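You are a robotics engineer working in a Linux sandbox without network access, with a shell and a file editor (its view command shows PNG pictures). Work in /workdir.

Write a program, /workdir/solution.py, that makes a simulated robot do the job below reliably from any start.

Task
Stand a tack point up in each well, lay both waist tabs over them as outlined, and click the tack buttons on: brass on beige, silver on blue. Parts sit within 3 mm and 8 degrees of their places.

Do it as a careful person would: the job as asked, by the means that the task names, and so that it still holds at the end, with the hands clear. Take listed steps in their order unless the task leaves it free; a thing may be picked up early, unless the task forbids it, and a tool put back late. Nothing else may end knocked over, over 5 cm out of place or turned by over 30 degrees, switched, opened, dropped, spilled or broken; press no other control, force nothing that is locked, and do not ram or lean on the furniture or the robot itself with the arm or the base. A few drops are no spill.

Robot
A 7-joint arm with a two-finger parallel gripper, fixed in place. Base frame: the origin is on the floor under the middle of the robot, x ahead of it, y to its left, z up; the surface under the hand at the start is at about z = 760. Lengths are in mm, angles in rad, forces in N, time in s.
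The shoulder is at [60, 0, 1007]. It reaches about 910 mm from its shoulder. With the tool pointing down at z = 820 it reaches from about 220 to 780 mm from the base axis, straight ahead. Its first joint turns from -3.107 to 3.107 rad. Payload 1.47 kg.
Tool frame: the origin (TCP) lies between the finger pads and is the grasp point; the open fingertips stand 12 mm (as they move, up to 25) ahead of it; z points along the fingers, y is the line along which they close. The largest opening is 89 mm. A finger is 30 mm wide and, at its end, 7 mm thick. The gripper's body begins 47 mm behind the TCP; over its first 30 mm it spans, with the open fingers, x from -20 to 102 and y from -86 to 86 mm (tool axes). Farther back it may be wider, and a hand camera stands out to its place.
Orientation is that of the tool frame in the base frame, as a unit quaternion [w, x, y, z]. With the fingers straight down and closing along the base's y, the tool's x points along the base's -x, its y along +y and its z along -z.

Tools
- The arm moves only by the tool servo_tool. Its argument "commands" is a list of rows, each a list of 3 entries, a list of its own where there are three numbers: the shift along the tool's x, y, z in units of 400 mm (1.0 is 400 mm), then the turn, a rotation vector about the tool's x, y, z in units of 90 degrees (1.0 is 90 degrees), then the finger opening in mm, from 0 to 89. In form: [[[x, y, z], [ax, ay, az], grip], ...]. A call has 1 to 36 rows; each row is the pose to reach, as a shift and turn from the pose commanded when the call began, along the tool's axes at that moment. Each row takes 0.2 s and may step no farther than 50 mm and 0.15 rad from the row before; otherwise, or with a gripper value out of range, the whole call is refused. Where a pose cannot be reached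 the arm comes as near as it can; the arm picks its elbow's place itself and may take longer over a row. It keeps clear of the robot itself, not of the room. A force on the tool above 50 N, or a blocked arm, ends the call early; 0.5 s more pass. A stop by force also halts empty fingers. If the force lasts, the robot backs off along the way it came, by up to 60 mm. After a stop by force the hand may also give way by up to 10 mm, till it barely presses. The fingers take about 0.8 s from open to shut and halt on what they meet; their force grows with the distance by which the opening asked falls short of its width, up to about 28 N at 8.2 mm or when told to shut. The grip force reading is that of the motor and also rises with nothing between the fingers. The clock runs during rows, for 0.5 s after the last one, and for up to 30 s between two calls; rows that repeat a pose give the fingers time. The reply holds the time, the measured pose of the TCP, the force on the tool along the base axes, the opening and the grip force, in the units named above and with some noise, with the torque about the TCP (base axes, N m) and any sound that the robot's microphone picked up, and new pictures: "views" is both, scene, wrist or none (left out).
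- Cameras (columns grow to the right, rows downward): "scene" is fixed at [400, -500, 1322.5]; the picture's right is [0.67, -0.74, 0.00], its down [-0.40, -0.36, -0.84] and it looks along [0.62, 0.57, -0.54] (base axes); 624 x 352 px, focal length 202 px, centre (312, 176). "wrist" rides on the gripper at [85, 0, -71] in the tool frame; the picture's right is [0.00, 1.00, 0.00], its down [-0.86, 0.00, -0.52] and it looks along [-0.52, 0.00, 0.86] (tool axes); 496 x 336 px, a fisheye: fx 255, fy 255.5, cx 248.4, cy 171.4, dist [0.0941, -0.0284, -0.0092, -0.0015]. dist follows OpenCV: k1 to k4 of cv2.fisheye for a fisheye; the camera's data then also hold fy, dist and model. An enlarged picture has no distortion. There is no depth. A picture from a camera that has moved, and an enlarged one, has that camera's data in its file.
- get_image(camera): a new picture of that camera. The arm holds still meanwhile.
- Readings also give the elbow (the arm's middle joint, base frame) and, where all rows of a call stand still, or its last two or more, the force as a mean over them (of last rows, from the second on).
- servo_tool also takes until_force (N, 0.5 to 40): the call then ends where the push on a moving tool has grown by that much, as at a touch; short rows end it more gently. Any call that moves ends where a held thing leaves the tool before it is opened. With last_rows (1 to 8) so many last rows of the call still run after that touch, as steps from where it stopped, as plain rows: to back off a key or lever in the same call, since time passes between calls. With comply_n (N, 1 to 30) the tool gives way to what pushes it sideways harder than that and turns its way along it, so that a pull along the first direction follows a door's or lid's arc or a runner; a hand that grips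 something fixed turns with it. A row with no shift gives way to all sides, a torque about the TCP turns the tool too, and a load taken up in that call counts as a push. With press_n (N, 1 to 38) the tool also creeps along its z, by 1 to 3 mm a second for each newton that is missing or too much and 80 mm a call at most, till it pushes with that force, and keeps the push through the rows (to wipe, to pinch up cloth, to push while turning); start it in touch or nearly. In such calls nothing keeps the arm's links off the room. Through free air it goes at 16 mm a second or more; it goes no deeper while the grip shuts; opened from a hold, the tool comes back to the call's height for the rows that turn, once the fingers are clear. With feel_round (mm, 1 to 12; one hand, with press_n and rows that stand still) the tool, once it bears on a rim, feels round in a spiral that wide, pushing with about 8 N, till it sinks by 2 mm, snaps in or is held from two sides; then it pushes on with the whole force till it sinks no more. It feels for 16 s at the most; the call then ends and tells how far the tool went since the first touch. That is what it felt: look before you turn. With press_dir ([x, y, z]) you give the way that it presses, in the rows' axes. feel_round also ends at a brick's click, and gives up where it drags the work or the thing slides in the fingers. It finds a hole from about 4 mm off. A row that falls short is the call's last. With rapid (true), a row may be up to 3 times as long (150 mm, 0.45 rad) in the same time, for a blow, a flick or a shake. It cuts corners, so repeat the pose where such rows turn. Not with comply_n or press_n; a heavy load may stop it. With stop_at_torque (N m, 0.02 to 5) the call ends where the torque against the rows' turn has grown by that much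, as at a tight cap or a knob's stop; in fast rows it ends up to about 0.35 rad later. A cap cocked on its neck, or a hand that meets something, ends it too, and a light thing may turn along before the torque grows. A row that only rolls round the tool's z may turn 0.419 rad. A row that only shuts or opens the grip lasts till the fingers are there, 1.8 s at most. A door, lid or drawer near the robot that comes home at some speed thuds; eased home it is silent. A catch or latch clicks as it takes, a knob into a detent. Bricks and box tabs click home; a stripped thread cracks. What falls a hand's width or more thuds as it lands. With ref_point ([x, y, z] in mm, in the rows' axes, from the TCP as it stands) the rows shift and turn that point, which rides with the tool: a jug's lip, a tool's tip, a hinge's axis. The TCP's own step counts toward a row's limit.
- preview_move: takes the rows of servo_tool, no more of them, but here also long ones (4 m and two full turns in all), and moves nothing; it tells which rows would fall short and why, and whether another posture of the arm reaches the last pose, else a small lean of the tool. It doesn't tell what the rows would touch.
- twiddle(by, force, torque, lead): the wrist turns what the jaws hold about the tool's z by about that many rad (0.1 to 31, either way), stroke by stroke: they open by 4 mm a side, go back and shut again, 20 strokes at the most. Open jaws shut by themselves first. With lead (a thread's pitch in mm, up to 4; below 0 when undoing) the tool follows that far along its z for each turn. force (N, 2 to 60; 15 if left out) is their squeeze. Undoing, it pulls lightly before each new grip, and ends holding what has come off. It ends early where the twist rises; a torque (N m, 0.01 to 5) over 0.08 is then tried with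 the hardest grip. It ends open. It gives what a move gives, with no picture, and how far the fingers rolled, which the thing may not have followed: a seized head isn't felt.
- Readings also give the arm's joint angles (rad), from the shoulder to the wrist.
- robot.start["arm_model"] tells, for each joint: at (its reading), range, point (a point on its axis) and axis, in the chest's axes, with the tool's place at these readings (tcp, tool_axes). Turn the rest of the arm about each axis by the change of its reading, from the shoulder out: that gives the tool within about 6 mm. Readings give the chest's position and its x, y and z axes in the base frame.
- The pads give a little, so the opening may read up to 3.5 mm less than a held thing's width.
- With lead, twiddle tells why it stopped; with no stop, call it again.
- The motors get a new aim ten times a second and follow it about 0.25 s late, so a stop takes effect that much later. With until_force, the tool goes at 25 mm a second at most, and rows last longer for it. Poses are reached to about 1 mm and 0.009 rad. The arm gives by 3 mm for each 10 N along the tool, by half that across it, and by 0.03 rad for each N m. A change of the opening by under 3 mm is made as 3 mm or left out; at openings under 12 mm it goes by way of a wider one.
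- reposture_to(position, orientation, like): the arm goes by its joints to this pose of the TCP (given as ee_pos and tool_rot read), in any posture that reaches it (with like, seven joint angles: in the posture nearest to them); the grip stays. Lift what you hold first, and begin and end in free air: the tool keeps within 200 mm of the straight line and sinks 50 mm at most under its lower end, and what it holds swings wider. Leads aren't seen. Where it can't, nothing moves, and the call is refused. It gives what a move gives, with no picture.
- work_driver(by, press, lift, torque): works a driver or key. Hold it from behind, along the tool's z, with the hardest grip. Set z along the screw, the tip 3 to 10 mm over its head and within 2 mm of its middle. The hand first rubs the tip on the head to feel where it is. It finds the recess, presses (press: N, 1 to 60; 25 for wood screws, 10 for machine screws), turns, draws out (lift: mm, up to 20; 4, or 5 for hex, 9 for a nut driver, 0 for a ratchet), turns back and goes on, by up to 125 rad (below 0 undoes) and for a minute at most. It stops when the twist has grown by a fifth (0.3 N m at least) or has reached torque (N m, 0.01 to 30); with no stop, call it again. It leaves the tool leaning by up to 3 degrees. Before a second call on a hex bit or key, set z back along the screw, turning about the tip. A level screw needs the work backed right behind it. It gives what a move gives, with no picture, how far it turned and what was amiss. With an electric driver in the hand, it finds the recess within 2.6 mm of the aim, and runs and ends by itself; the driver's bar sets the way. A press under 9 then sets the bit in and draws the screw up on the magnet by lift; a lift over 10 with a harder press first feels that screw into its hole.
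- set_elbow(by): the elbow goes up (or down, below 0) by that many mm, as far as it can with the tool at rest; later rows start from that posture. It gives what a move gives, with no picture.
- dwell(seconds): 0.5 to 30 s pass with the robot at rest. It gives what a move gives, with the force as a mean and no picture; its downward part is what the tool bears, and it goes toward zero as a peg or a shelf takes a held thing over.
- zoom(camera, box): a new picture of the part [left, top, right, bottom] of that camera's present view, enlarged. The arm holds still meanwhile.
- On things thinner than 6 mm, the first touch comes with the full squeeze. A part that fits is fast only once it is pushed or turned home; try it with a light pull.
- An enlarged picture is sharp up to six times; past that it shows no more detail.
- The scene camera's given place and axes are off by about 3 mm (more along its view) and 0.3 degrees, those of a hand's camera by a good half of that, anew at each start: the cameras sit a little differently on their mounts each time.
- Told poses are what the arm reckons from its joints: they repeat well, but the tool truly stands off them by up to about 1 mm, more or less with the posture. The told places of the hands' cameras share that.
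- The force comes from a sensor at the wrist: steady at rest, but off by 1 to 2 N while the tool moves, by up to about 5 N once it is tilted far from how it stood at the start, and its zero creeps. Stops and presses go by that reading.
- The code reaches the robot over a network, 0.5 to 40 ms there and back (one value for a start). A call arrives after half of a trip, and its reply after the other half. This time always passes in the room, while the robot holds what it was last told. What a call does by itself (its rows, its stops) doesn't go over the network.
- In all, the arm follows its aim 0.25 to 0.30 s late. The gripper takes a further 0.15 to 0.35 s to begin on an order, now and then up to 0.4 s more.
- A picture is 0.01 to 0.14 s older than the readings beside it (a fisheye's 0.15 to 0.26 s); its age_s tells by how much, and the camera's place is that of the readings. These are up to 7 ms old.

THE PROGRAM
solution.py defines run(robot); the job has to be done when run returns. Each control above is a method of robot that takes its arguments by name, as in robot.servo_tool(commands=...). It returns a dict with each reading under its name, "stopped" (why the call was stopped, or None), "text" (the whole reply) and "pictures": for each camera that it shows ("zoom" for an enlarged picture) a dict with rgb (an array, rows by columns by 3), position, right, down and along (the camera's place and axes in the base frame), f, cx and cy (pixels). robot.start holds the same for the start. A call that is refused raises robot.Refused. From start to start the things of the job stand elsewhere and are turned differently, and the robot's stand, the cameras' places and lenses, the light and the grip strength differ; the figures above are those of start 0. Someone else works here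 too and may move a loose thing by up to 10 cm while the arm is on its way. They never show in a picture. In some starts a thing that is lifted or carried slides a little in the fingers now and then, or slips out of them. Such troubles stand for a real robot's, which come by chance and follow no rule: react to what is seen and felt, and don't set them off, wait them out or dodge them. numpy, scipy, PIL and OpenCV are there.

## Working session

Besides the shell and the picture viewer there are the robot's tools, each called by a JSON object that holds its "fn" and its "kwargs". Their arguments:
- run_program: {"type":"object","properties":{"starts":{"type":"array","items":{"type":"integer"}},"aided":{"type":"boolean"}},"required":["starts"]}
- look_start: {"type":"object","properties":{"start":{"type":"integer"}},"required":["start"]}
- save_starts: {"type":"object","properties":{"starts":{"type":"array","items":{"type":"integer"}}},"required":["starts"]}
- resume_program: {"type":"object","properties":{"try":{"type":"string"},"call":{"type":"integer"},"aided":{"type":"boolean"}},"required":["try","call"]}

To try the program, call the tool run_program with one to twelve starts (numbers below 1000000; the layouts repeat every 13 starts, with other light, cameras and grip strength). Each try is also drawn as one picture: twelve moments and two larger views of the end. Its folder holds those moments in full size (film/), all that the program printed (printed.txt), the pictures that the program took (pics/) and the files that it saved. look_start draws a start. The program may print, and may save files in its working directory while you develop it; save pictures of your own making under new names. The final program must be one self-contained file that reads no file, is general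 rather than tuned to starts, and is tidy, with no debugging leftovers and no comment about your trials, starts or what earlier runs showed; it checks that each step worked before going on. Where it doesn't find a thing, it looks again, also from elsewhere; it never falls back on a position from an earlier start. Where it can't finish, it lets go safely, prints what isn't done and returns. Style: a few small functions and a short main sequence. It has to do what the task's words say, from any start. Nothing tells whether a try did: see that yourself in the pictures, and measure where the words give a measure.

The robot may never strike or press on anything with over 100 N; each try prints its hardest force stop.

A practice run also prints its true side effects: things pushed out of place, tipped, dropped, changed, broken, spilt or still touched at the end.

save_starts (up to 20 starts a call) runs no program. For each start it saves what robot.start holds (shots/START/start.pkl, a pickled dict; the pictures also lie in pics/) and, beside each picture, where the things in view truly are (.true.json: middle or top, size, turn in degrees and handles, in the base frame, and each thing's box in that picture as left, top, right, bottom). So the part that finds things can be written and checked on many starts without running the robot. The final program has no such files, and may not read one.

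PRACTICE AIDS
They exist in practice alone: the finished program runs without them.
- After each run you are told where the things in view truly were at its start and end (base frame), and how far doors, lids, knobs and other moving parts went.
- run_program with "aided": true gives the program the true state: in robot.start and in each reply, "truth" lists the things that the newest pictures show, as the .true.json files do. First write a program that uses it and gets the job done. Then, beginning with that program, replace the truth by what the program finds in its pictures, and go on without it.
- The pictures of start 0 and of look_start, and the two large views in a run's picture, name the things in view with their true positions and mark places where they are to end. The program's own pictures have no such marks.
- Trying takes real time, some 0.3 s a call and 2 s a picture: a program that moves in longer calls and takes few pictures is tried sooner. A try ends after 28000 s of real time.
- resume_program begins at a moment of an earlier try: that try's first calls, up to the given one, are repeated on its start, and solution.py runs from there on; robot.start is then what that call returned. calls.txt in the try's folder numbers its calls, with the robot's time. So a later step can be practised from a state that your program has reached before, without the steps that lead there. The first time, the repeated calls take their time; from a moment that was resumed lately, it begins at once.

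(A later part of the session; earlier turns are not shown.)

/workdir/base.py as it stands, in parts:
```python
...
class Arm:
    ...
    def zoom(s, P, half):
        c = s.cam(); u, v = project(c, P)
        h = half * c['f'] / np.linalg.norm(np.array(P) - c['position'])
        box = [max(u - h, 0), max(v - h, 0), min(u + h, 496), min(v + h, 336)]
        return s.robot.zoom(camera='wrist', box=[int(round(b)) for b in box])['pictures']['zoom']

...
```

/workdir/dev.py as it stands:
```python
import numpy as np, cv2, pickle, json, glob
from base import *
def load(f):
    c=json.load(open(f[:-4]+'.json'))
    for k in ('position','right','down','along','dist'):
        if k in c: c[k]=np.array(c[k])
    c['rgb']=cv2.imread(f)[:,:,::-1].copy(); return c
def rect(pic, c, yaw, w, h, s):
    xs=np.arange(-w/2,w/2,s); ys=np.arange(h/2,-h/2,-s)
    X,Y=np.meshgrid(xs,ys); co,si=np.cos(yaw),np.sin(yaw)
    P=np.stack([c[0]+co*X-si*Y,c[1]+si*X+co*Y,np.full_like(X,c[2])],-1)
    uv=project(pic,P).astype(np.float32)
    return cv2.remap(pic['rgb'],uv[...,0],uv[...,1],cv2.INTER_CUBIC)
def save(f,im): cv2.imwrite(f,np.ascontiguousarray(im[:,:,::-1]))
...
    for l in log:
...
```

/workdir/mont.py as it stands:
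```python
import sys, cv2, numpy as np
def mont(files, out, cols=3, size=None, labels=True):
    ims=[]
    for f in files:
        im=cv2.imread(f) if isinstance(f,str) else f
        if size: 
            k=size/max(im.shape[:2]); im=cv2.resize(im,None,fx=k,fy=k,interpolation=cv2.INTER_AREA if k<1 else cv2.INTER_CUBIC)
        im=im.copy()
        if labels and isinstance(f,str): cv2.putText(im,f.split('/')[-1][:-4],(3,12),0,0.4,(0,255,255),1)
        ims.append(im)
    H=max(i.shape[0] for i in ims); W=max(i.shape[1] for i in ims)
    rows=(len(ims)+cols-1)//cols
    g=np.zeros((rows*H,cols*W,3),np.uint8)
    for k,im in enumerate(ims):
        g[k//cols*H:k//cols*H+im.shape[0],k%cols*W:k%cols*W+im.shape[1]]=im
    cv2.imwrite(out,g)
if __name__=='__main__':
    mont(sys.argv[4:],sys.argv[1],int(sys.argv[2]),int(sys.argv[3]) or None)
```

{"fn": "run_program", "kwargs": {"starts": [13,14,15,16,17,18,19,20,21,22,23,24], "aided": true}}

```text
start 13: the program ran to its end; ended at 181 s after 126 calls; force stops 0; side effects: none; picture: runs/006_start13/film.png
truly, at the start (base frame, mm): button jig middle [365.0, 531.0, 766.0], turned -45.0 degrees; beige waist tab middle [260.0, 611.0, 774.0], turned 50.0 degrees; copper tack middle [438.0, 318.0, 773.0], turned -125.0 degrees; copper tack middle [312.0, 360.0, 767.0], turned -88.0 degrees; copper tack middle [568.0, 301.0, 767.0], turned -33.0 degrees; blue waist tab middle [205.0, 658.0, 774.0], turned 50.0 degrees; copper tack middle [489.0, 235.0, 767.0], turned -47.0 degrees; copper tack middle [243.0, 519.0, 767.0], turned -32.0 degrees; copper tack middle [531.0, 550.0, 767.0], turned -83.0 degrees; brass tack button middle [360.0, 355.0, 765.0], turned -33.0 degrees; brass tack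 button middle [525.0, 266.0, 765.0], turned 95.0 degrees; brass tack button middle [397.0, 288.0, 765.0], turned 72.0 degrees; silver tack button middle [276.0, 403.0, 765.0], turned -72.0 degrees; silver tack button middle [339.0, 422.0, 765.0], turned 0.0 degrees; green button board middle [485.0, 365.0, 763.0], turned -45.0 degrees; mending basket middle [866.0, 103.0, 1015.0], turned -45.0 degrees
truly, at the end (base frame, mm): button jig middle [365.0, 531.0, 766.0], turned -45.0 degrees; beige waist tab middle [260.0, 611.0, 774.0], turned 50.0 degrees; copper tack middle [438.0, 318.0, 773.0], turned -125.0 degrees; copper tack middle [568.0, 301.0, 767.0], turned -33.0 degrees; blue waist tab middle [205.0, 658.0, 774.0], turned 50.0 degrees; copper tack middle [489.0, 235.0, 767.0], turned -47.0 degrees; copper tack middle [531.0, 550.0, 767.0], turned -83.0 degrees; brass tack button middle [525.0, 266.0, 765.0], turned 95.0 degrees; brass tack button middle [397.0, 288.0, 765.0], turned 72.0 degrees; silver tack button middle [185.0, 508.0, 765.0], turned 15.0 degrees; silver tack button middle [339.0, 422.0, 765.0], turned 0.0 degrees; tab rest middle [230.0, 632.0, 766.0], turned -40.0 degrees; twill pocket piece middle [353.0, 772.0, 761.0], its own corners [[255.0, 767.0, 761.0], [347.0, 681.0, 761.0], [446.0, 775.0, 761.0], [353.0, 862.0, 761.0]], 100% lying open; denim patch middle [421.0, 658.0, 763.0], its own corners [[368.0, 643.0, 761.0], [432.0, 615.0, 761.0], [471.0, 672.0, 761.0], [409.0, 701.0, 761.0]], 100% lying open; empty bobbin middle [478.0, 741.0, 770.0], turned -45.0 degrees; bobbin dish middle [495.0, 736.0, 769.0], turned -45.0 degrees
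truly, parts that move: sliders drawer slides from 0 (shut) to 110 (open) mm: 0 at the start, 0 to 0 on the way, 0 at the end; spares drawer slides from 0 (shut) to 110 (open) mm: 0 at the start, 0 to 0 on the way, 0 at the end
OFF None [-182.6   -3.5    0.3] [ 351.  768. 1125.] -2.0 0.54 [1.511, 0.962, -0.363, 0.354, 0.298, 1.299, 0.019]
OFF None [-9.   5.6 -2.3] [ 737.  381. 1125.] -2.66 0.54 [0.63, 0.96, -0.489, 0.382, 0.431, 1.302, -0.042]

start 14: the program ran to its end; ended at 187 s after 130 calls; force stops 0; side effects: none; picture: runs/006_start14/film.png
truly, at the start (base frame, mm): button jig middle [345.0, 491.0, 766.0], turned -47.0 degrees; beige waist tab middle [243.0, 584.0, 774.0], turned 49.0 degrees; copper tack middle [325.0, 326.0, 767.0], turned 54.0 degrees; copper tack middle [480.0, 536.0, 767.0], turned 52.0 degrees; copper tack middle [247.0, 420.0, 767.0], turned 34.0 degrees; blue waist tab middle [189.0, 631.0, 774.0], turned 49.0 degrees; copper tack middle [219.0, 442.0, 767.0], turned 69.0 degrees; copper tack middle [451.0, 204.0, 767.0], turned -83.0 degrees; copper tack middle [160.0, 435.0, 767.0], turned -172.0 degrees; brass tack button middle [515.0, 375.0, 771.0], turned 106.0 degrees; brass tack button middle [481.0, 238.0, 765.0], turned -163.0 degrees; brass tack button middle [591.0, 382.0, 768.0], turned 11.0 degrees; silver tack button middle [272.0, 383.0, 765.0], turned -147.0 degrees; silver tack button middle [513.0, 274.0, 765.0], turned -128.0 degrees; silver tack button middle [330.0, 277.0, 765.0], turned -112.0 degrees; green button board middle [450.0, 330.0, 763.0], turned -45.0 degrees
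truly, at the end (base frame, mm): button jig middle [345.0, 491.0, 766.0], turned -47.0 degrees; beige waist tab middle [243.0, 584.0, 774.0], turned 49.0 degrees; copper tack middle [480.0, 536.0, 767.0], turned 52.0 degrees; blue waist tab middle [189.0, 631.0, 774.0], turned 49.0 degrees; copper tack middle [451.0, 204.0, 767.0], turned -83.0 degrees; copper tack middle [160.0, 435.0, 767.0], turned -172.0 degrees; brass tack button middle [515.0, 375.0, 771.0], turned 106.0 degrees; brass tack button middle [481.0, 238.0, 765.0], turned -163.0 degrees; brass tack button middle [591.0, 382.0, 768.0], turned 11.0 degrees; silver tack button middle [513.0, 274.0, 765.0], turned -128.0 degrees; tab rest middle [213.0, 604.0, 766.0], turned -41.0 degrees; twill pocket piece middle [318.0, 737.0, 761.0], its own corners [[220.0, 732.0, 761.0], [312.0, 646.0, 761.0], [411.0, 740.0, 761.0], [318.0, 826.0, 761.0]], 100% lying open; denim patch middle [386.0, 622.0, 763.0], its own corners [[333.0, 607.0, 761.0], [397.0, 579.0, 761.0], [436.0, 637.0, 761.0], [374.0, 665.0, 761.0]], 100% lying open; empty bobbin middle [443.0, 705.0, 770.0], turned -45.0 degrees; bobbin dish middle [460.0, 700.0, 769.0], turned -45.0 degrees; black bobbin middle [479.0, 695.0, 770.0], turned -45.0 degrees
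OFF None [-21.9  -1.   -0.9] [ 340.  728. 1125.] -2.01 0.54 [1.25, 0.965, -0.045, 0.333, 0.002, 1.304, 0.073]

start 15: the program ran to its end; ended at 170 s after 119 calls; force stops 0; side effects: none; picture: runs/006_start15/film.png
truly, at the start (base frame, mm): button jig middle [337.0, 563.0, 766.0], turned -40.0 degrees; beige waist tab middle [196.0, 620.0, 774.0], turned 47.0 degrees; copper tack middle [300.0, 385.0, 767.0], turned 21.0 degrees; copper tack middle [318.0, 356.0, 767.0], turned -120.0 degrees; copper tack middle [418.0, 410.0, 773.0], turned 14.0 degrees; blue waist tab middle [143.0, 669.0, 774.0], turned 47.0 degrees; copper tack middle [337.0, 404.0, 767.0], turned -162.0 degrees; copper tack middle [192.0, 493.0, 767.0], turned -104.0 degrees; copper tack middle [560.0, 363.0, 767.0], turned -31.0 degrees; brass tack button middle [250.0, 445.0, 765.0], turned -69.0 degrees; brass tack button middle [313.0, 441.0, 765.0], turned 140.0 degrees; brass tack button middle [539.0, 484.0, 765.0], turned 169.0 degrees; silver tack button middle [458.0, 584.0, 765.0], turned -75.0 degrees; silver tack button middle [636.0, 487.0, 765.0], turned 125.0 degrees; silver tack button middle [384.0, 291.0, 765.0], turned -55.0 degrees; mending basket middle [831.0, 138.0, 1015.0], turned -45.0 degrees
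truly, at the end (base frame, mm): button jig middle [337.0, 563.0, 766.0], turned -40.0 degrees; beige waist tab middle [196.0, 620.0, 774.0], turned 47.0 degrees; copper tack middle [418.0, 410.0, 773.0], turned 14.0 degrees; blue waist tab middle [143.0, 669.0, 774.0], turned 47.0 degrees; copper tack middle [337.0, 404.0, 767.0], turned -162.0 degrees; copper tack middle [560.0, 363.0, 767.0], turned -31.0 degrees; brass tack button middle [250.0, 445.0, 765.0], turned -69.0 degrees; brass tack button middle [313.0, 441.0, 765.0], turned 140.0 degrees; brass tack button middle [539.0, 484.0, 765.0], turned 169.0 degrees; silver tack button middle [458.0, 584.0, 765.0], turned -75.0 degrees; silver tack button middle [636.0, 487.0, 765.0], turned 125.0 degrees; tab rest middle [167.0, 641.0, 766.0], turned -43.0 degrees; twill pocket piece middle [318.0, 808.0, 761.0], its own corners [[220.0, 803.0, 761.0], [312.0, 717.0, 761.0], [411.0, 810.0, 761.0], [318.0, 897.0, 761.0]], 100% lying open; denim patch middle [385.0, 693.0, 763.0], its own corners [[333.0, 678.0, 761.0], [396.0, 650.0, 761.0], [436.0, 708.0, 761.0], [374.0, 736.0, 761.0]], 100% lying open; empty bobbin middle [443.0, 776.0, 770.0], turned -45.0 degrees; bobbin dish middle [459.0, 771.0, 769.0], turned -45.0 degrees
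OFF None [-19.2   3.1   0.1] [ 440.  680. 1125.] -2.15 0.54 [1.134, 0.916, -0.162, 0.428, 0.108, 1.26, 0.049]
OFF None [ 27.9 -21.8   6.6] [548. 509. 985.] -0.25 0.0 [0.723, 1.124, -0.347, 0.278, 0.55, 1.674, -1.232]

start 16: the program ran to its end; ended at 208 s after 142 calls; force stops 0; side effects: none; picture: runs/006_start16/film.png
truly, at the start (base frame, mm): button jig middle [407.0, 404.0, 766.0], turned -50.0 degrees; beige waist tab middle [291.0, 479.0, 774.0], turned 46.0 degrees; blue waist tab middle [239.0, 528.0, 774.0], turned 46.0 degrees; copper tack middle [329.0, 287.0, 767.0], turned -29.0 degrees; brass tack button middle [572.0, 381.0, 765.0], turned -117.0 degrees; brass tack button middle [619.0, 329.0, 765.0], turned -166.0 degrees; brass tack button middle [380.0, 242.0, 765.0], turned -111.0 degrees; silver tack button middle [412.0, 172.0, 765.0], turned -134.0 degrees; silver tack button middle [533.0, 419.0, 765.0], turned 124.0 degrees; tab rest middle [263.0, 501.0, 766.0], turned -44.0 degrees; denim patch middle [456.0, 552.0, 763.0], its own corners [[403.0, 537.0, 761.0], [467.0, 508.0, 761.0], [507.0, 566.0, 761.0], [445.0, 595.0, 761.0]], 100% lying open; twill pocket piece middle [388.0, 666.0, 761.0], its own corners [[290.0, 661.0, 761.0], [383.0, 575.0, 761.0], [481.0, 669.0, 761.0], [389.0, 756.0, 761.0]], 100% lying open
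truly, at the end (base frame, mm): button jig middle [407.0, 404.0, 766.0], turned -50.0 degrees; beige waist tab middle [291.0, 479.0, 774.0], turned 46.0 degrees; copper tack middle [683.0, 299.0, 764.0], turned -15.0 degrees; copper tack middle [571.0, 164.0, 767.0], turned -116.0 degrees; copper tack middle [529.0, 341.0, 773.0], turned -11.0 degrees; blue waist tab middle [239.0, 528.0, 774.0], turned 46.0 degrees; copper tack middle [670.0, 286.0, 767.0], turned -35.0 degrees; copper tack middle [329.0, 287.0, 767.0], turned -29.0 degrees; copper tack middle [657.0, 342.0, 770.0], turned -170.0 degrees; brass tack button middle [572.0, 381.0, 765.0], turned -117.0 degrees; brass tack button middle [619.0, 329.0, 765.0], turned -166.0 degrees; brass tack button middle [380.0, 242.0, 765.0], turned -111.0 degrees; silver tack button middle [692.0, 255.0, 765.0], turned 124.0 degrees; silver tack button middle [412.0, 172.0, 765.0], turned -134.0 degrees; silver tack button middle [533.0, 419.0, 765.0], turned 124.0 degrees; tab rest middle [263.0, 501.0, 766.0], turned -44.0 degrees
OFF None [-41.9 -38.   -0.5] [ 296.  785. 1125.] -1.93 0.54 [1.464, 0.951, -0.616, 0.419, 0.525, 1.293, -0.03]
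OFF None [-5.2  2.3  8.4] [683. 299. 839.] -0.36 0.0 [3.065, -1.386, -1.625, 0.949, -1.388, 1.634, -1.908]
OFF None [10.6 -8.   3. ] [569. 364. 990.] -0.24 0.0 [3.061, -1.077, -1.642, 1.063, -1.002, 1.73, -1.429]
OFF None [-57.8   8.3 110.7] [657. 342. 845.] -0.69 0.1 [3.058, -1.208, -1.555, 1.051, -1.157, 1.744, -1.433]
OFF None [ 4.9 -2.4 -6.5] [579. 356. 993.] -0.69 0.1 [3.06, -1.14, -1.564, 1.054, -1.093, 1.766, -1.405]
OFF None [-11.   -1.6  17.6] [533. 419. 840.] 0.12 0.0 [3.065, -1.361, -1.548, 1.398, -1.367, 1.63, -1.936]

start 17: the program ran to its end; ended at 192 s after 129 calls; force stops 0; side effects: none; picture: runs/006_start17/film.png
truly, at the start (base frame, mm): button jig middle [191.0, 545.0, 766.0], turned -45.0 degrees; beige waist tab middle [84.0, 650.0, 774.0], turned 50.0 degrees; copper tack middle [37.0, 525.0, 767.0], turned 41.0 degrees; copper tack middle [402.0, 474.0, 767.0], turned -66.0 degrees; copper tack middle [361.0, 409.0, 773.0], turned -105.0 degrees; blue waist tab middle [29.0, 696.0, 774.0], turned 50.0 degrees; copper tack middle [344.0, 602.0, 767.0], turned 134.0 degrees; copper tack middle [94.0, 478.0, 767.0], turned 48.0 degrees; copper tack middle [110.0, 452.0, 767.0], turned 132.0 degrees; brass tack button middle [428.0, 421.0, 765.0], turned 109.0 degrees; brass tack button middle [272.0, 285.0, 771.0], turned -149.0 degrees; brass tack button middle [478.0, 433.0, 765.0], turned 57.0 degrees; silver tack button middle [291.0, 350.0, 771.0], turned -152.0 degrees; silver tack button middle [200.0, 406.0, 765.0], turned 52.0 degrees; silver tack button middle [281.0, 406.0, 771.0], turned 122.0 degrees; tab rest middle [54.0, 670.0, 766.0], turned -40.0 degrees
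truly, at the end (base frame, mm): button jig middle [191.0, 545.0, 766.0], turned -45.0 degrees; beige waist tab middle [84.0, 650.0, 774.0], turned 50.0 degrees; copper tack middle [37.0, 525.0, 767.0], turned 41.0 degrees; copper tack middle [402.0, 474.0, 767.0], turned -66.0 degrees; copper tack middle [361.0, 409.0, 773.0], turned -105.0 degrees; blue waist tab middle [29.0, 696.0, 774.0], turned 50.0 degrees; copper tack middle [344.0, 602.0, 767.0], turned 134.0 degrees; copper tack middle [94.0, 478.0, 767.0], turned 48.0 degrees; brass tack button middle [428.0, 421.0, 765.0], turned 109.0 degrees; brass tack button middle [272.0, 285.0, 771.0], turned -149.0 degrees; brass tack button middle [478.0, 433.0, 765.0], turned 57.0 degrees; silver tack button middle [291.0, 350.0, 771.0], turned -152.0 degrees; silver tack button middle [200.0, 406.0, 765.0], turned 52.0 degrees; silver tack button middle [281.0, 406.0, 771.0], turned 122.0 degrees; tab rest middle [54.0, 670.0, 766.0], turned -40.0 degrees; twill pocket piece middle [176.0, 808.0, 761.0], its own corners [[78.0, 803.0, 761.0], [171.0, 717.0, 761.0], [269.0, 810.0, 761.0], [176.0, 897.0, 761.0]], 100% lying open
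OFF None [ 15.7 -17.    0.3] [ -74.  779. 1125.] -1.48 0.54 [1.789, 0.962, -0.258, 0.346, 0.187, 1.302, 0.056]
OFF None [-81.2  -7.7  -1.1] [ 183.  780. 1125.] -1.8 0.54 [1.56, 0.915, -0.136, 0.435, 0.082, 1.25, 0.063]

start 18: the program ran to its end; ended at 175 s after 121 calls; force stops 0; side effects: none; picture: runs/006_start18/film.png
truly, at the start (base frame, mm): button jig middle [439.0, 439.0, 766.0], turned -45.0 degrees; beige waist tab middle [303.0, 519.0, 774.0], turned 45.0 degrees; blue waist tab middle [252.0, 570.0, 774.0], turned 45.0 degrees; brass tack button middle [316.0, 402.0, 765.0], turned 104.0 degrees; brass tack button middle [395.0, 277.0, 765.0], turned 16.0 degrees; silver tack button middle [632.0, 223.0, 765.0], turned -164.0 degrees; silver tack button middle [654.0, 424.0, 769.0], turned -51.0 degrees; silver tack button middle [579.0, 445.0, 765.0], turned -58.0 degrees; tab rest middle [274.0, 542.0, 766.0], turned -45.0 degrees
truly, at the end (base frame, mm): button jig middle [439.0, 439.0, 766.0], turned -45.0 degrees; beige waist tab middle [303.0, 519.0, 774.0], turned 45.0 degrees; copper tack middle [635.0, 397.0, 767.0], turned 122.0 degrees; copper tack middle [548.0, 275.0, 773.0], turned -127.0 degrees; copper tack middle [660.0, 258.0, 767.0], turned -65.0 degrees; blue waist tab middle [252.0, 570.0, 774.0], turned 45.0 degrees; copper tack middle [703.0, 342.0, 767.0], turned -146.0 degrees; copper tack middle [379.0, 367.0, 767.0], turned -102.0 degrees; copper tack middle [547.0, 469.0, 767.0], turned -132.0 degrees; brass tack button middle [316.0, 402.0, 765.0], turned 104.0 degrees; brass tack button middle [395.0, 277.0, 765.0], turned 16.0 degrees; brass tack button middle [465.0, 191.0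, 765.0], turned 103.0 degrees; silver tack button middle [632.0, 223.0, 765.0], turned -164.0 degrees; silver tack button middle [654.0, 424.0, 769.0], turned -51.0 degrees; silver tack button middle [579.0, 445.0, 765.0], turned -58.0 degrees; tab rest middle [274.0, 542.0, 766.0], turned -45.0 degrees
OFF None [ 25.3 -23.7   6.5] [617. 373. 987.] -0.35 0.0 [3.058, -1.168, -1.604, 0.916, -1.042, 1.62, -0.838]
OFF None [ 23.8 -16.1   6.4] [546. 416. 987.] -0.21 0.0 [3.056, -1.136, -1.574, 1.107, -1.0, 1.614, -0.888]
OFF None [-48.4   1.9 112.4] [635. 397. 842.] -1.18 0.23 [3.058, -1.223, -1.564, 1.107, -1.084, 1.588, -0.901]
OFF None [ 36.6 -14.9   7.2] [563. 430. 989.] -0.07 0.0 [3.063, -1.141, -1.618, 1.075, -0.984, 1.478, -0.606]
OFF None [27.1 -8.2  6. ] [488. 441. 985.] 0.04 0.0 [3.063, -1.061, -1.634, 1.237, -0.887, 1.543, -0.932]
OFF None [-57.5 -11.1 138.5] [579. 445. 840.] -1.03 0.23 [3.063, -1.077, -1.648, 1.246, -0.904, 1.518, -0.935]
OFF None [22.9 -2.3  5.8] [459. 445. 987.] 0.27 0.0 [3.06, -1.105, -1.545, 1.292, -0.932, 1.587, -0.998]
OFF None [-58.7 -26.2 144. ] [547. 469. 842.] -0.88 0.23 [3.061, -1.114, -1.553, 1.292, -0.939, 1.576, -1.004]

start 19: the program ran to its end; ended at 170 s after 121 calls; force stops 0; side effects: none; picture: runs/006_start19/film.png
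truly, at the start (base frame, mm): button jig middle [441.0, 437.0, 766.0], turned -43.0 degrees; beige waist tab middle [334.0, 541.0, 774.0], turned 43.0 degrees; copper tack middle [407.0, 327.0, 767.0], turned 134.0 degrees; copper tack middle [392.0, 293.0, 767.0], turned 167.0 degrees; copper tack middle [432.0, 308.0, 767.0], turned -49.0 degrees; blue waist tab middle [285.0, 593.0, 774.0], turned 43.0 degrees; copper tack middle [426.0, 250.0, 767.0], turned -33.0 degrees; copper tack middle [515.0, 299.0, 773.0], turned -46.0 degrees; brass tack button middle [717.0, 359.0, 769.0], turned 132.0 degrees; brass tack button middle [554.0, 277.0, 771.0], turned -91.0 degrees; brass tack button middle [626.0, 466.0, 765.0], turned -133.0 degrees; silver tack button middle [347.0, 377.0, 765.0], turned -27.0 degrees; silver tack button middle [482.0, 171.0, 765.0], turned 143.0 degrees; silver tack button middle [592.0, 199.0, 765.0], turned -68.0 degrees; tab rest middle [307.0, 564.0, 766.0], turned -47.0 degrees; denim patch middle [492.0, 587.0, 763.0], its own corners [[439.0, 572.0, 761.0], [502.0, 544.0, 761.0], [542.0, 602.0, 761.0], [480.0, 630.0, 761.0]], 100% lying open
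truly, at the end (base frame, mm): button jig middle [441.0, 437.0, 766.0], turned -43.0 degrees; beige waist tab middle [334.0, 541.0, 774.0], turned 43.0 degrees; copper tack middle [407.0, 327.0, 767.0], turned 134.0 degrees; copper tack middle [392.0, 293.0, 767.0], turned 167.0 degrees; copper tack middle [432.0, 308.0, 767.0], turned -49.0 degrees; blue waist tab middle [285.0, 593.0, 774.0], turned 43.0 degrees; copper tack middle [426.0, 250.0, 767.0], turned -33.0 degrees; copper tack middle [569.0, 171.0, 767.0], turned -119.0 degrees; copper tack middle [515.0, 299.0, 773.0], turned -46.0 degrees; brass tack button middle [717.0, 359.0, 769.0], turned 132.0 degrees; brass tack button middle [554.0, 277.0, 771.0], turned -91.0 degrees; brass tack button middle [626.0, 466.0, 765.0], turned -133.0 degrees; silver tack button middle [347.0, 377.0, 765.0], turned -27.0 degrees; silver tack button middle [482.0, 171.0, 765.0], turned 143.0 degrees; silver tack button middle [592.0, 199.0, 765.0], turned -68.0 degrees; tab rest middle [307.0, 564.0, 766.0], turned -47.0 degrees
OFF None [ 32.2 -24.2   7.5] [629. 384. 989.] -0.28 0.0 [3.058, -1.18, -1.606, 0.909, -1.054, 1.532, -0.635]
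OFF None [36.  -3.9 10. ] [536. 452. 985.] 0.16 0.0 [3.061, -1.159, -1.58, 1.166, -1.021, 1.412, -0.489]

start 20: the program ran to its end; ended at 172 s after 119 calls; force stops 0; side effects: none; picture: runs/006_start20/film.png
truly, at the start (base frame, mm): button jig middle [346.0, 495.0, 766.0], turned -54.0 degrees; beige waist tab middle [262.0, 616.0, 774.0], turned 41.0 degrees; copper tack middle [533.0, 298.0, 768.0], turned 69.0 degrees; copper tack middle [609.0, 409.0, 767.0], turned 106.0 degrees; blue waist tab middle [214.0, 671.0, 774.0], turned 41.0 degrees; copper tack middle [634.0, 443.0, 770.0], turned 176.0 degrees; copper tack middle [365.0, 312.0, 767.0], turned 78.0 degrees; copper tack middle [533.0, 485.0, 767.0], turned 140.0 degrees; brass tack button middle [526.0, 540.0, 765.0], turned 162.0 degrees; brass tack button middle [415.0, 292.0, 768.0], turned -78.0 degrees; brass tack button middle [503.0, 447.0, 771.0], turned -165.0 degrees; silver tack button middle [240.0, 449.0, 765.0], turned -22.0 degrees; silver tack button middle [653.0, 386.0, 765.0], turned 154.0 degrees; silver tack button middle [494.0, 228.0, 765.0], turned -154.0 degrees; green button board middle [485.0, 365.0, 763.0], turned -45.0 degrees; mending basket middle [866.0, 103.0, 1015.0], turned -45.0 degrees
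truly, at the end (base frame, mm): button jig middle [346.0, 495.0, 766.0], turned -54.0 degrees; beige waist tab middle [262.0, 616.0, 774.0], turned 41.0 degrees; copper tack middle [533.0, 298.0, 768.0], turned 69.0 degrees; copper tack middle [107.0, 584.0, 768.0], turned -11.0 degrees; copper tack middle [609.0, 409.0, 767.0], turned 106.0 degrees; blue waist tab middle [214.0, 671.0, 774.0], turned 41.0 degrees; copper tack middle [634.0, 443.0, 770.0], turned 176.0 degrees; copper tack middle [533.0, 485.0, 767.0], turned 140.0 degrees; brass tack button middle [526.0, 540.0, 765.0], turned 162.0 degrees; brass tack button middle [503.0, 447.0, 771.0], turned -165.0 degrees; silver tack button middle [240.0, 449.0, 765.0], turned -22.0 degrees; silver tack button middle [653.0, 386.0, 765.0], turned 154.0 degrees; silver tack button middle [494.0, 228.0, 765.0], turned -154.0 degrees; tab rest middle [235.0, 641.0, 766.0], turned -49.0 degrees; twill pocket piece middle [353.0, 772.0, 761.0], its own corners [[255.0, 767.0, 761.0], [347.0, 681.0, 761.0], [446.0, 775.0, 761.0], [353.0, 862.0, 761.0]], 100% lying open; denim patch middle [421.0, 658.0, 763.0], its own corners [[368.0, 643.0, 761.0], [432.0, 615.0, 761.0], [471.0, 672.0, 761.0], [409.0, 701.0, 761.0]], 100% lying open
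OFF None [-94.9  12.5  -0.4] [ 372.  730. 1125.] -2.04 0.54 [1.408, 0.953, -0.529, 0.4, 0.45, 1.286, -0.016]
OFF None [ 22.3 -21.1   7. ] [567. 416. 985.] -0.34 0.0 [3.061, -1.145, -1.587, 1.07, -1.023, 1.593, -0.785]
OFF None [ 23.3 -19.8   6.9] [522. 437. 987.] -0.32 0.0 [3.06, -1.122, -1.567, 1.175, -0.998, 1.593, -0.815]
OFF None [-22.7   2.5  56.2] [609. 409. 842.] -1.18 0.21 [3.061, -1.288, -1.627, 1.166, -1.126, 1.492, -0.873]
OFF None [ 19.3 -15.7   5.7] [416. 474. 991.] -0.3 0.0 [3.061, -0.949, -1.628, 1.435, -0.826, 1.494, -0.859]
OFF None [ 37.5 -21.9   8.6] [544. 459. 990.] -0.18 0.0 [3.058, -1.131, -1.606, 1.154, -1.009, 1.426, -0.476]
OFF None [ 32.2 -15.6   8.4] [442. 490. 987.] -0.05 0.0 [3.06, -1.054, -1.593, 1.368, -0.908, 1.421, -0.583]
OFF None [-46.6  -8.7 126.5] [533. 485. 842.] -1.26 0.28 [3.065, -1.155, -1.559, 1.368, -1.016, 1.428, -0.574]
OFF None [47.9 -3.4  9.9] [438. 518. 985.] 0.24 0.0 [3.058, -1.089, -1.59, 1.443, -1.047, 1.213, -0.113]

start 21: the program ran to its end; ended at 142 s after 113 calls; force stops 0; side effects: none; picture: runs/006_start21/film.png
truly, at the start (base frame, mm): button jig middle [374.0, 590.0, 766.0], turned -46.0 degrees; beige waist tab middle [219.0, 641.0, 774.0], turned 51.0 degrees; copper tack middle [562.0, 489.0, 773.0], turned 153.0 degrees; copper tack middle [317.0, 469.0, 767.0], turned 72.0 degrees; copper tack middle [594.0, 397.0, 767.0], turned -23.0 degrees; blue waist tab middle [163.0, 686.0, 774.0], turned 51.0 degrees; copper tack middle [511.0, 339.0, 767.0], turned 166.0 degrees; copper tack middle [461.0, 498.0, 773.0], turned -161.0 degrees; brass tack button middle [345.0, 441.0, 765.0], turned -10.0 degrees; brass tack button middle [631.0, 436.0, 765.0], turned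 -168.0 degrees; silver tack button middle [443.0, 367.0, 771.0], turned 169.0 degrees; silver tack button middle [659.0, 464.0, 765.0], turned 136.0 degrees; silver tack button middle [548.0, 563.0, 765.0], turned 84.0 degrees; mending basket middle [866.0, 174.0, 1015.0], turned -45.0 degrees; green button board middle [485.0, 436.0, 763.0], turned -45.0 degrees
truly, at the end (base frame, mm): button jig middle [374.0, 590.0, 766.0], turned -46.0 degrees; beige waist tab middle [219.0, 641.0, 774.0], turned 51.0 degrees; copper tack middle [562.0, 489.0, 773.0], turned 153.0 degrees; copper tack middle [317.0, 469.0, 767.0], turned 72.0 degrees; copper tack middle [594.0, 397.0, 767.0], turned -23.0 degrees; blue waist tab middle [163.0, 686.0, 774.0], turned 51.0 degrees; copper tack middle [235.0, 562.0, 767.0], turned -75.0 degrees; copper tack middle [511.0, 339.0, 767.0], turned 166.0 degrees; copper tack middle [461.0, 498.0, 773.0], turned -161.0 degrees; brass tack button middle [345.0, 441.0, 765.0], turned -10.0 degrees; brass tack button middle [631.0, 436.0, 765.0], turned -168.0 degrees; silver tack button middle [443.0, 367.0, 771.0], turned 169.0 degrees; silver tack button middle [659.0, 464.0, 765.0], turned 136.0 degrees; silver tack button middle [548.0, 563.0, 765.0], turned 84.0 degrees; green button board middle [485.0, 436.0, 763.0], turned -45.0 degrees; denim patch middle [421.0, 729.0, 763.0], its own corners [[368.0, 714.0, 761.0], [432.0, 685.0, 761.0], [471.0, 743.0, 761.0], [409.0, 771.0, 761.0]], 100% lying open
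OFF None [ 6.9 -7.7  1.3] [ 355.  561. 1125.] -2.14 0.54 [3.06, -0.588, -1.585, 1.595, -0.869, 1.075, 0.578]
OFF None [ 1.3e+02 -1.4e+02  1.0e-01] [ 231.  694. 1125.] -1.89 0.54 [3.061, -0.586, -1.588, 1.597, -0.869, 1.072, 0.581]
OFF None [ 255.5 -275.3    0.3] [ 106.  829. 1125.] -1.7 0.54 [3.061, -0.586, -1.588, 1.597, -0.869, 1.073, 0.581]
OFF None [-252.6   -7.7    1.3] [ 617.  562. 1125.] -2.4 0.54 [3.068, -0.59, -1.595, 1.587, -0.871, 1.077, 0.574]
OFF None [ 7.9 -6.6 -1.4] [ 355.  561. 1128.] -2.14 0.54 [3.061, -0.569, -1.602, 1.599, -0.857, 1.058, 0.571]
OFF None [ 21.9 -51.2   8.3] [398. 564. 993.] -0.81 0.0 [3.061, -0.974, -1.59, 1.55, -0.962, 1.262, -0.023]
OFF None [ 15.1 -30.1   5.8] [526. 457. 987.] -0.72 0.0 [3.06, -1.075, -1.616, 1.225, -0.983, 1.532, -0.604]
OFF None [ 28.  -38.8   9. ] [553. 483. 985.] -0.54 0.0 [3.06, -1.115, -1.63, 1.189, -1.025, 1.382, -0.325]
OFF None [ 35.5 -43.5   9.6] [482. 532. 993.] -0.49 0.0 [3.061, -1.077, -1.595, 1.353, -1.04, 1.306, -0.117]
OFF None [-6.2 -1.  24.3] [562. 489. 848.] -1.74 0.35 [3.063, -1.428, -1.548, 1.363, -1.393, 1.276, -0.113]
OFF None [ 41.  -44.5  12.5] [576. 501. 985.] -0.42 0.0 [3.061, -1.182, -1.578, 1.19, -1.218, 1.288, 0.026]
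OFF None [ 38.2 -33.8  -1.2] [ 524.  538. 1000.] -2.34 0.54 [3.06, -1.107, -1.616, 1.4, -1.312, 1.155, 0.431]
OFF None [103.7 -72.9  14.4] [458. 577. 985.] -0.15 0.0 [3.063, -1.114, -1.611, 1.389, -1.3, 1.162, 0.405]
OFF None [155.4 -46.5  -2.9] [ 208.  608. 1009.] -1.9 0.54 [3.063, -0.923, -1.562, 1.778, -1.243, 1.021, 0.656]
OFF None [208.3 -91.1  -3.3] [ 155.  652. 1009.] -1.8 0.54 [3.06, -0.904, -1.574, 1.782, -1.225, 1.004, 0.653]

start 22: the program ran to its end; ended at 195 s after 131 calls; force stops 0; side effects: none; picture: runs/006_start22/film.png
truly, at the start (base frame, mm): button jig middle [297.0, 510.0, 766.0], turned -45.0 degrees; beige waist tab middle [205.0, 621.0, 774.0], turned 51.0 degrees; blue waist tab middle [150.0, 667.0, 774.0], turned 51.0 degrees; brass tack button middle [192.0, 430.0, 765.0], turned -169.0 degrees; brass tack button middle [413.0, 541.0, 765.0], turned -168.0 degrees; brass tack button middle [470.0, 394.0, 771.0], turned -121.0 degrees; silver tack button middle [393.0, 225.0, 765.0], turned 146.0 degrees; silver tack button middle [353.0, 382.0, 771.0], turned 43.0 degrees; silver tack button middle [229.0, 398.0, 765.0], turned -8.0 degrees; tab rest middle [175.0, 641.0, 766.0], turned -39.0 degrees; green button board middle [420.0, 377.0, 763.0], turned -45.0 degrees
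truly, at the end (base frame, mm): button jig middle [297.0, 510.0, 766.0], turned -45.0 degrees; beige waist tab middle [205.0, 621.0, 774.0], turned 51.0 degrees; copper tack middle [451.0, 557.0, 767.0], turned 169.0 degrees; copper tack middle [419.0, 475.0, 770.0], turned -123.0 degrees; blue waist tab middle [150.0, 667.0, 774.0], turned 51.0 degrees; copper tack middle [545.0, 443.0, 764.0], turned 147.0 degrees; copper tack middle [507.0, 327.0, 767.0], turned -44.0 degrees; brass tack button middle [413.0, 541.0, 765.0], turned -168.0 degrees; brass tack button middle [470.0, 394.0, 771.0], turned -121.0 degrees; silver tack button middle [353.0, 382.0, 771.0], turned 43.0 degrees; tab rest middle [175.0, 641.0, 766.0], turned -39.0 degrees; twill pocket piece middle [282.0, 772.0, 761.0], its own corners [[184.0, 767.0, 761.0], [277.0, 681.0, 761.0], [375.0, 775.0, 761.0], [283.0, 862.0, 761.0]], 100% lying open; denim patch middle [350.0, 658.0, 763.0], its own corners [[297.0, 643.0, 761.0], [361.0, 614.0, 761.0], [401.0, 672.0, 761.0], [339.0, 701.0, 761.0]], 100% lying open; empty bobbin middle [408.0, 741.0, 770.0], turned -45.0 degrees; bobbin dish middle [424.0, 736.0, 769.0], turned -45.0 degrees; black bobbin middle [443.0, 731.0, 770.0], turned -45.0 degrees
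truly, parts that move: sliders drawer slides from 0 (shut) to 110 (open) mm: 0 at the start, 0 to 0 on the way, 0 at the end; spares drawer slides from 0 (shut) to 110 (open) mm: 0 at the start, 0 to 0 on the way, 0 at the end
OFF None [-20.8  -1.4  -1.1] [ 285.  746. 1125.] -1.94 0.54 [1.353, 0.979, -0.225, 0.318, 0.175, 1.311, 0.042]

start 23: the program ran to its end; ended at 187 s after 129 calls; force stops 0; side effects: none; picture: runs/006_start23/film.png
truly, at the start (base frame, mm): button jig middle [405.0, 431.0, 766.0], turned -47.0 degrees; beige waist tab middle [285.0, 496.0, 774.0], turned 45.0 degrees; copper tack middle [270.0, 372.0, 767.0], turned -171.0 degrees; copper tack middle [351.0, 264.0, 767.0], turned -111.0 degrees; copper tack middle [395.0, 285.0, 767.0], turned -77.0 degrees; blue waist tab middle [234.0, 547.0, 774.0], turned 45.0 degrees; brass tack button middle [568.0, 439.0, 765.0], turned -42.0 degrees; brass tack button middle [457.0, 149.0, 765.0], turned -48.0 degrees; brass tack button middle [304.0, 390.0, 765.0], turned -129.0 degrees; silver tack button middle [372.0, 327.0, 765.0], turned 167.0 degrees; silver tack button middle [477.0, 268.0, 771.0], turned -157.0 degrees; silver tack button middle [614.0, 215.0, 765.0], turned 158.0 degrees; green button board middle [520.0, 259.0, 763.0], turned -45.0 degrees
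truly, at the end (base frame, mm): button jig middle [405.0, 431.0, 766.0], turned -47.0 degrees; beige waist tab middle [285.0, 496.0, 774.0], turned 45.0 degrees; copper tack middle [351.0, 264.0, 767.0], turned -111.0 degrees; copper tack middle [395.0, 285.0, 767.0], turned -77.0 degrees; blue waist tab middle [234.0, 547.0, 774.0], turned 45.0 degrees; copper tack middle [549.0, 153.0, 767.0], turned -116.0 degrees; copper tack middle [584.0, 181.0, 767.0], turned -132.0 degrees; copper tack middle [606.0, 261.0, 773.0], turned 45.0 degrees; brass tack button middle [568.0, 439.0, 765.0], turned -42.0 degrees; brass tack button middle [457.0, 149.0, 765.0], turned -48.0 degrees; brass tack button middle [304.0, 390.0, 765.0], turned -129.0 degrees; silver tack button middle [372.0, 327.0, 765.0], turned 167.0 degrees; silver tack button middle [477.0, 268.0, 771.0], turned -157.0 degrees; silver tack button middle [614.0, 215.0, 765.0], turned 158.0 degrees; tab rest middle [257.0, 519.0, 766.0], turned -45.0 degrees; twill pocket piece middle [388.0, 666.0, 761.0], its own corners [[290.0, 661.0, 761.0], [383.0, 575.0, 761.0], [481.0, 669.0, 761.0], [389.0, 756.0, 761.0]], 100% lying open
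OFF None [23.9 -8.1  5. ] [477. 435. 985.] 0.05 0.0 [3.058, -1.094, -1.564, 1.265, -0.951, 1.618, -1.07]
OFF None [-62.1 -12.3 141.2] [568. 439. 840.] -0.84 0.19 [3.058, -1.105, -1.576, 1.265, -0.958, 1.604, -1.068]

start 24: the program ran to its end; ended at 225 s after 139 calls; force stops 0; side effects: none; picture: runs/006_start24/film.png
truly, at the start (base frame, mm): button jig middle [198.0, 473.0, 766.0], turned -3.0 degrees; beige waist tab middle [53.0, 449.0, 774.0], turned 98.0 degrees; blue waist tab middle [-18.0, 438.0, 774.0], turned 98.0 degrees; brass tack button middle [318.0, 597.0, 765.0], turned -99.0 degrees; brass tack button middle [480.0, 519.0, 765.0], turned 146.0 degrees; brass tack button middle [345.0, 362.0, 771.0], turned 153.0 degrees; silver tack button middle [364.0, 604.0, 769.0], turned 3.0 degrees; silver tack button middle [182.0, 347.0, 765.0], turned 56.0 degrees; silver tack button middle [328.0, 556.0, 769.0], turned -3.0 degrees; tab rest middle [18.0, 440.0, 766.0], turned 8.0 degrees; denim patch middle [133.0, 613.0, 763.0], its own corners [[106.0, 565.0, 761.0], [171.0, 590.0, 761.0], [158.0, 659.0, 761.0], [94.0, 635.0, 761.0]], 100% lying open; twill pocket piece middle [4.0, 646.0, 761.0], its own corners [[-62.0, 573.0, 761.0], [64.0, 578.0, 761.0], [68.0, 714.0, 761.0], [-59.0, 709.0, 761.0]], 100% lying open; empty bobbin middle [115.0, 712.0, 770.0], turned 0.0 degrees
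truly, at the end (base frame, mm): button jig middle [198.0, 473.0, 766.0], turned -3.0 degrees; beige waist tab middle [53.0, 449.0, 774.0], turned 98.0 degrees; copper tack middle [315.0, 472.0, 770.0], turned -107.0 degrees; copper tack middle [262.0, 348.0, 767.0], turned 59.0 degrees; copper tack middle [488.0, 328.0, 767.0], turned -141.0 degrees; blue waist tab middle [-18.0, 438.0, 774.0], turned 98.0 degrees; copper tack middle [449.0, 333.0, 767.0], turned 59.0 degrees; copper tack middle [380.0, 575.0, 768.0], turned 23.0 degrees; copper tack middle [486.0, 401.0, 767.0], turned 5.0 degrees; brass tack button middle [318.0, 597.0, 765.0], turned -99.0 degrees; brass tack button middle [480.0, 519.0, 765.0], turned 146.0 degrees; brass tack button middle [345.0, 362.0, 771.0], turned 153.0 degrees; silver tack button middle [364.0, 604.0, 769.0], turned 3.0 degrees; silver tack button middle [182.0, 347.0, 765.0], turned 56.0 degrees; silver tack button middle [328.0, 556.0, 769.0], turned -3.0 degrees; tab rest middle [18.0, 440.0, 766.0], turned 8.0 degrees
OFF None [92.9 42.4  0.7] [-173.  274. 1125.] -1.01 0.54 [2.217, -0.883, -0.117, 2.482, -0.25, 1.016, 0.309]
OFF None [-42.3   0.9  -1.2] [ 564.  617. 1125.] -2.31 0.54 [1.025, 0.927, -0.365, 0.426, 0.295, 1.272, -0.002]
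```

```bash
cd /workdir
cat >> dev.py <<'E'
def dataset(run):
    log,things=pickle.load(open(f'{run}/log.pkl','rb'))
    zs=sorted(glob.glob(f'{run}/pics/*zoom.png')); ws=sorted(glob.glob(f'{run}/pics/*wrist.png')); k=0
    for l in log:
        if l['tag']=='wide': f=ws[1]
        else: f=zs[k]; k+=1
        l['file']=f; l['pic']['rgb']=cv2.imread(f)[:,:,::-1].copy()
    assert k==len(zs),(k,len(zs))
    return log,things
E
python3 -c "
from dev import *
from mont import mont
ims=[]
for s in range(13,25):
    log,things=dataset(f'runs/006_start{s}')
    for l in log:
        if l['tag']=='top':
            t=l['extra']
            im=rect(l['pic'],t['centre'],0,56,56,0.35).copy()
            cv2.putText(im,f'{s} {t[\"tilt\"]}',(2,12),0,0.4,(0,255,255),1)
            ims.append(im[:,:,::-1])
    print(s,sum(l['tag']=='top' for l in log),end='; ')
    while len(ims)%12: ims.append(np.zeros_like(ims[0]))
mont(ims,'v/a.png',12)
"
```

```text
13 12; 14 12; 15 12; 16 12; 17 12; 18 12; 19 12; 20 12; 21 12; 22 12; 23 12; 24 12; 
```

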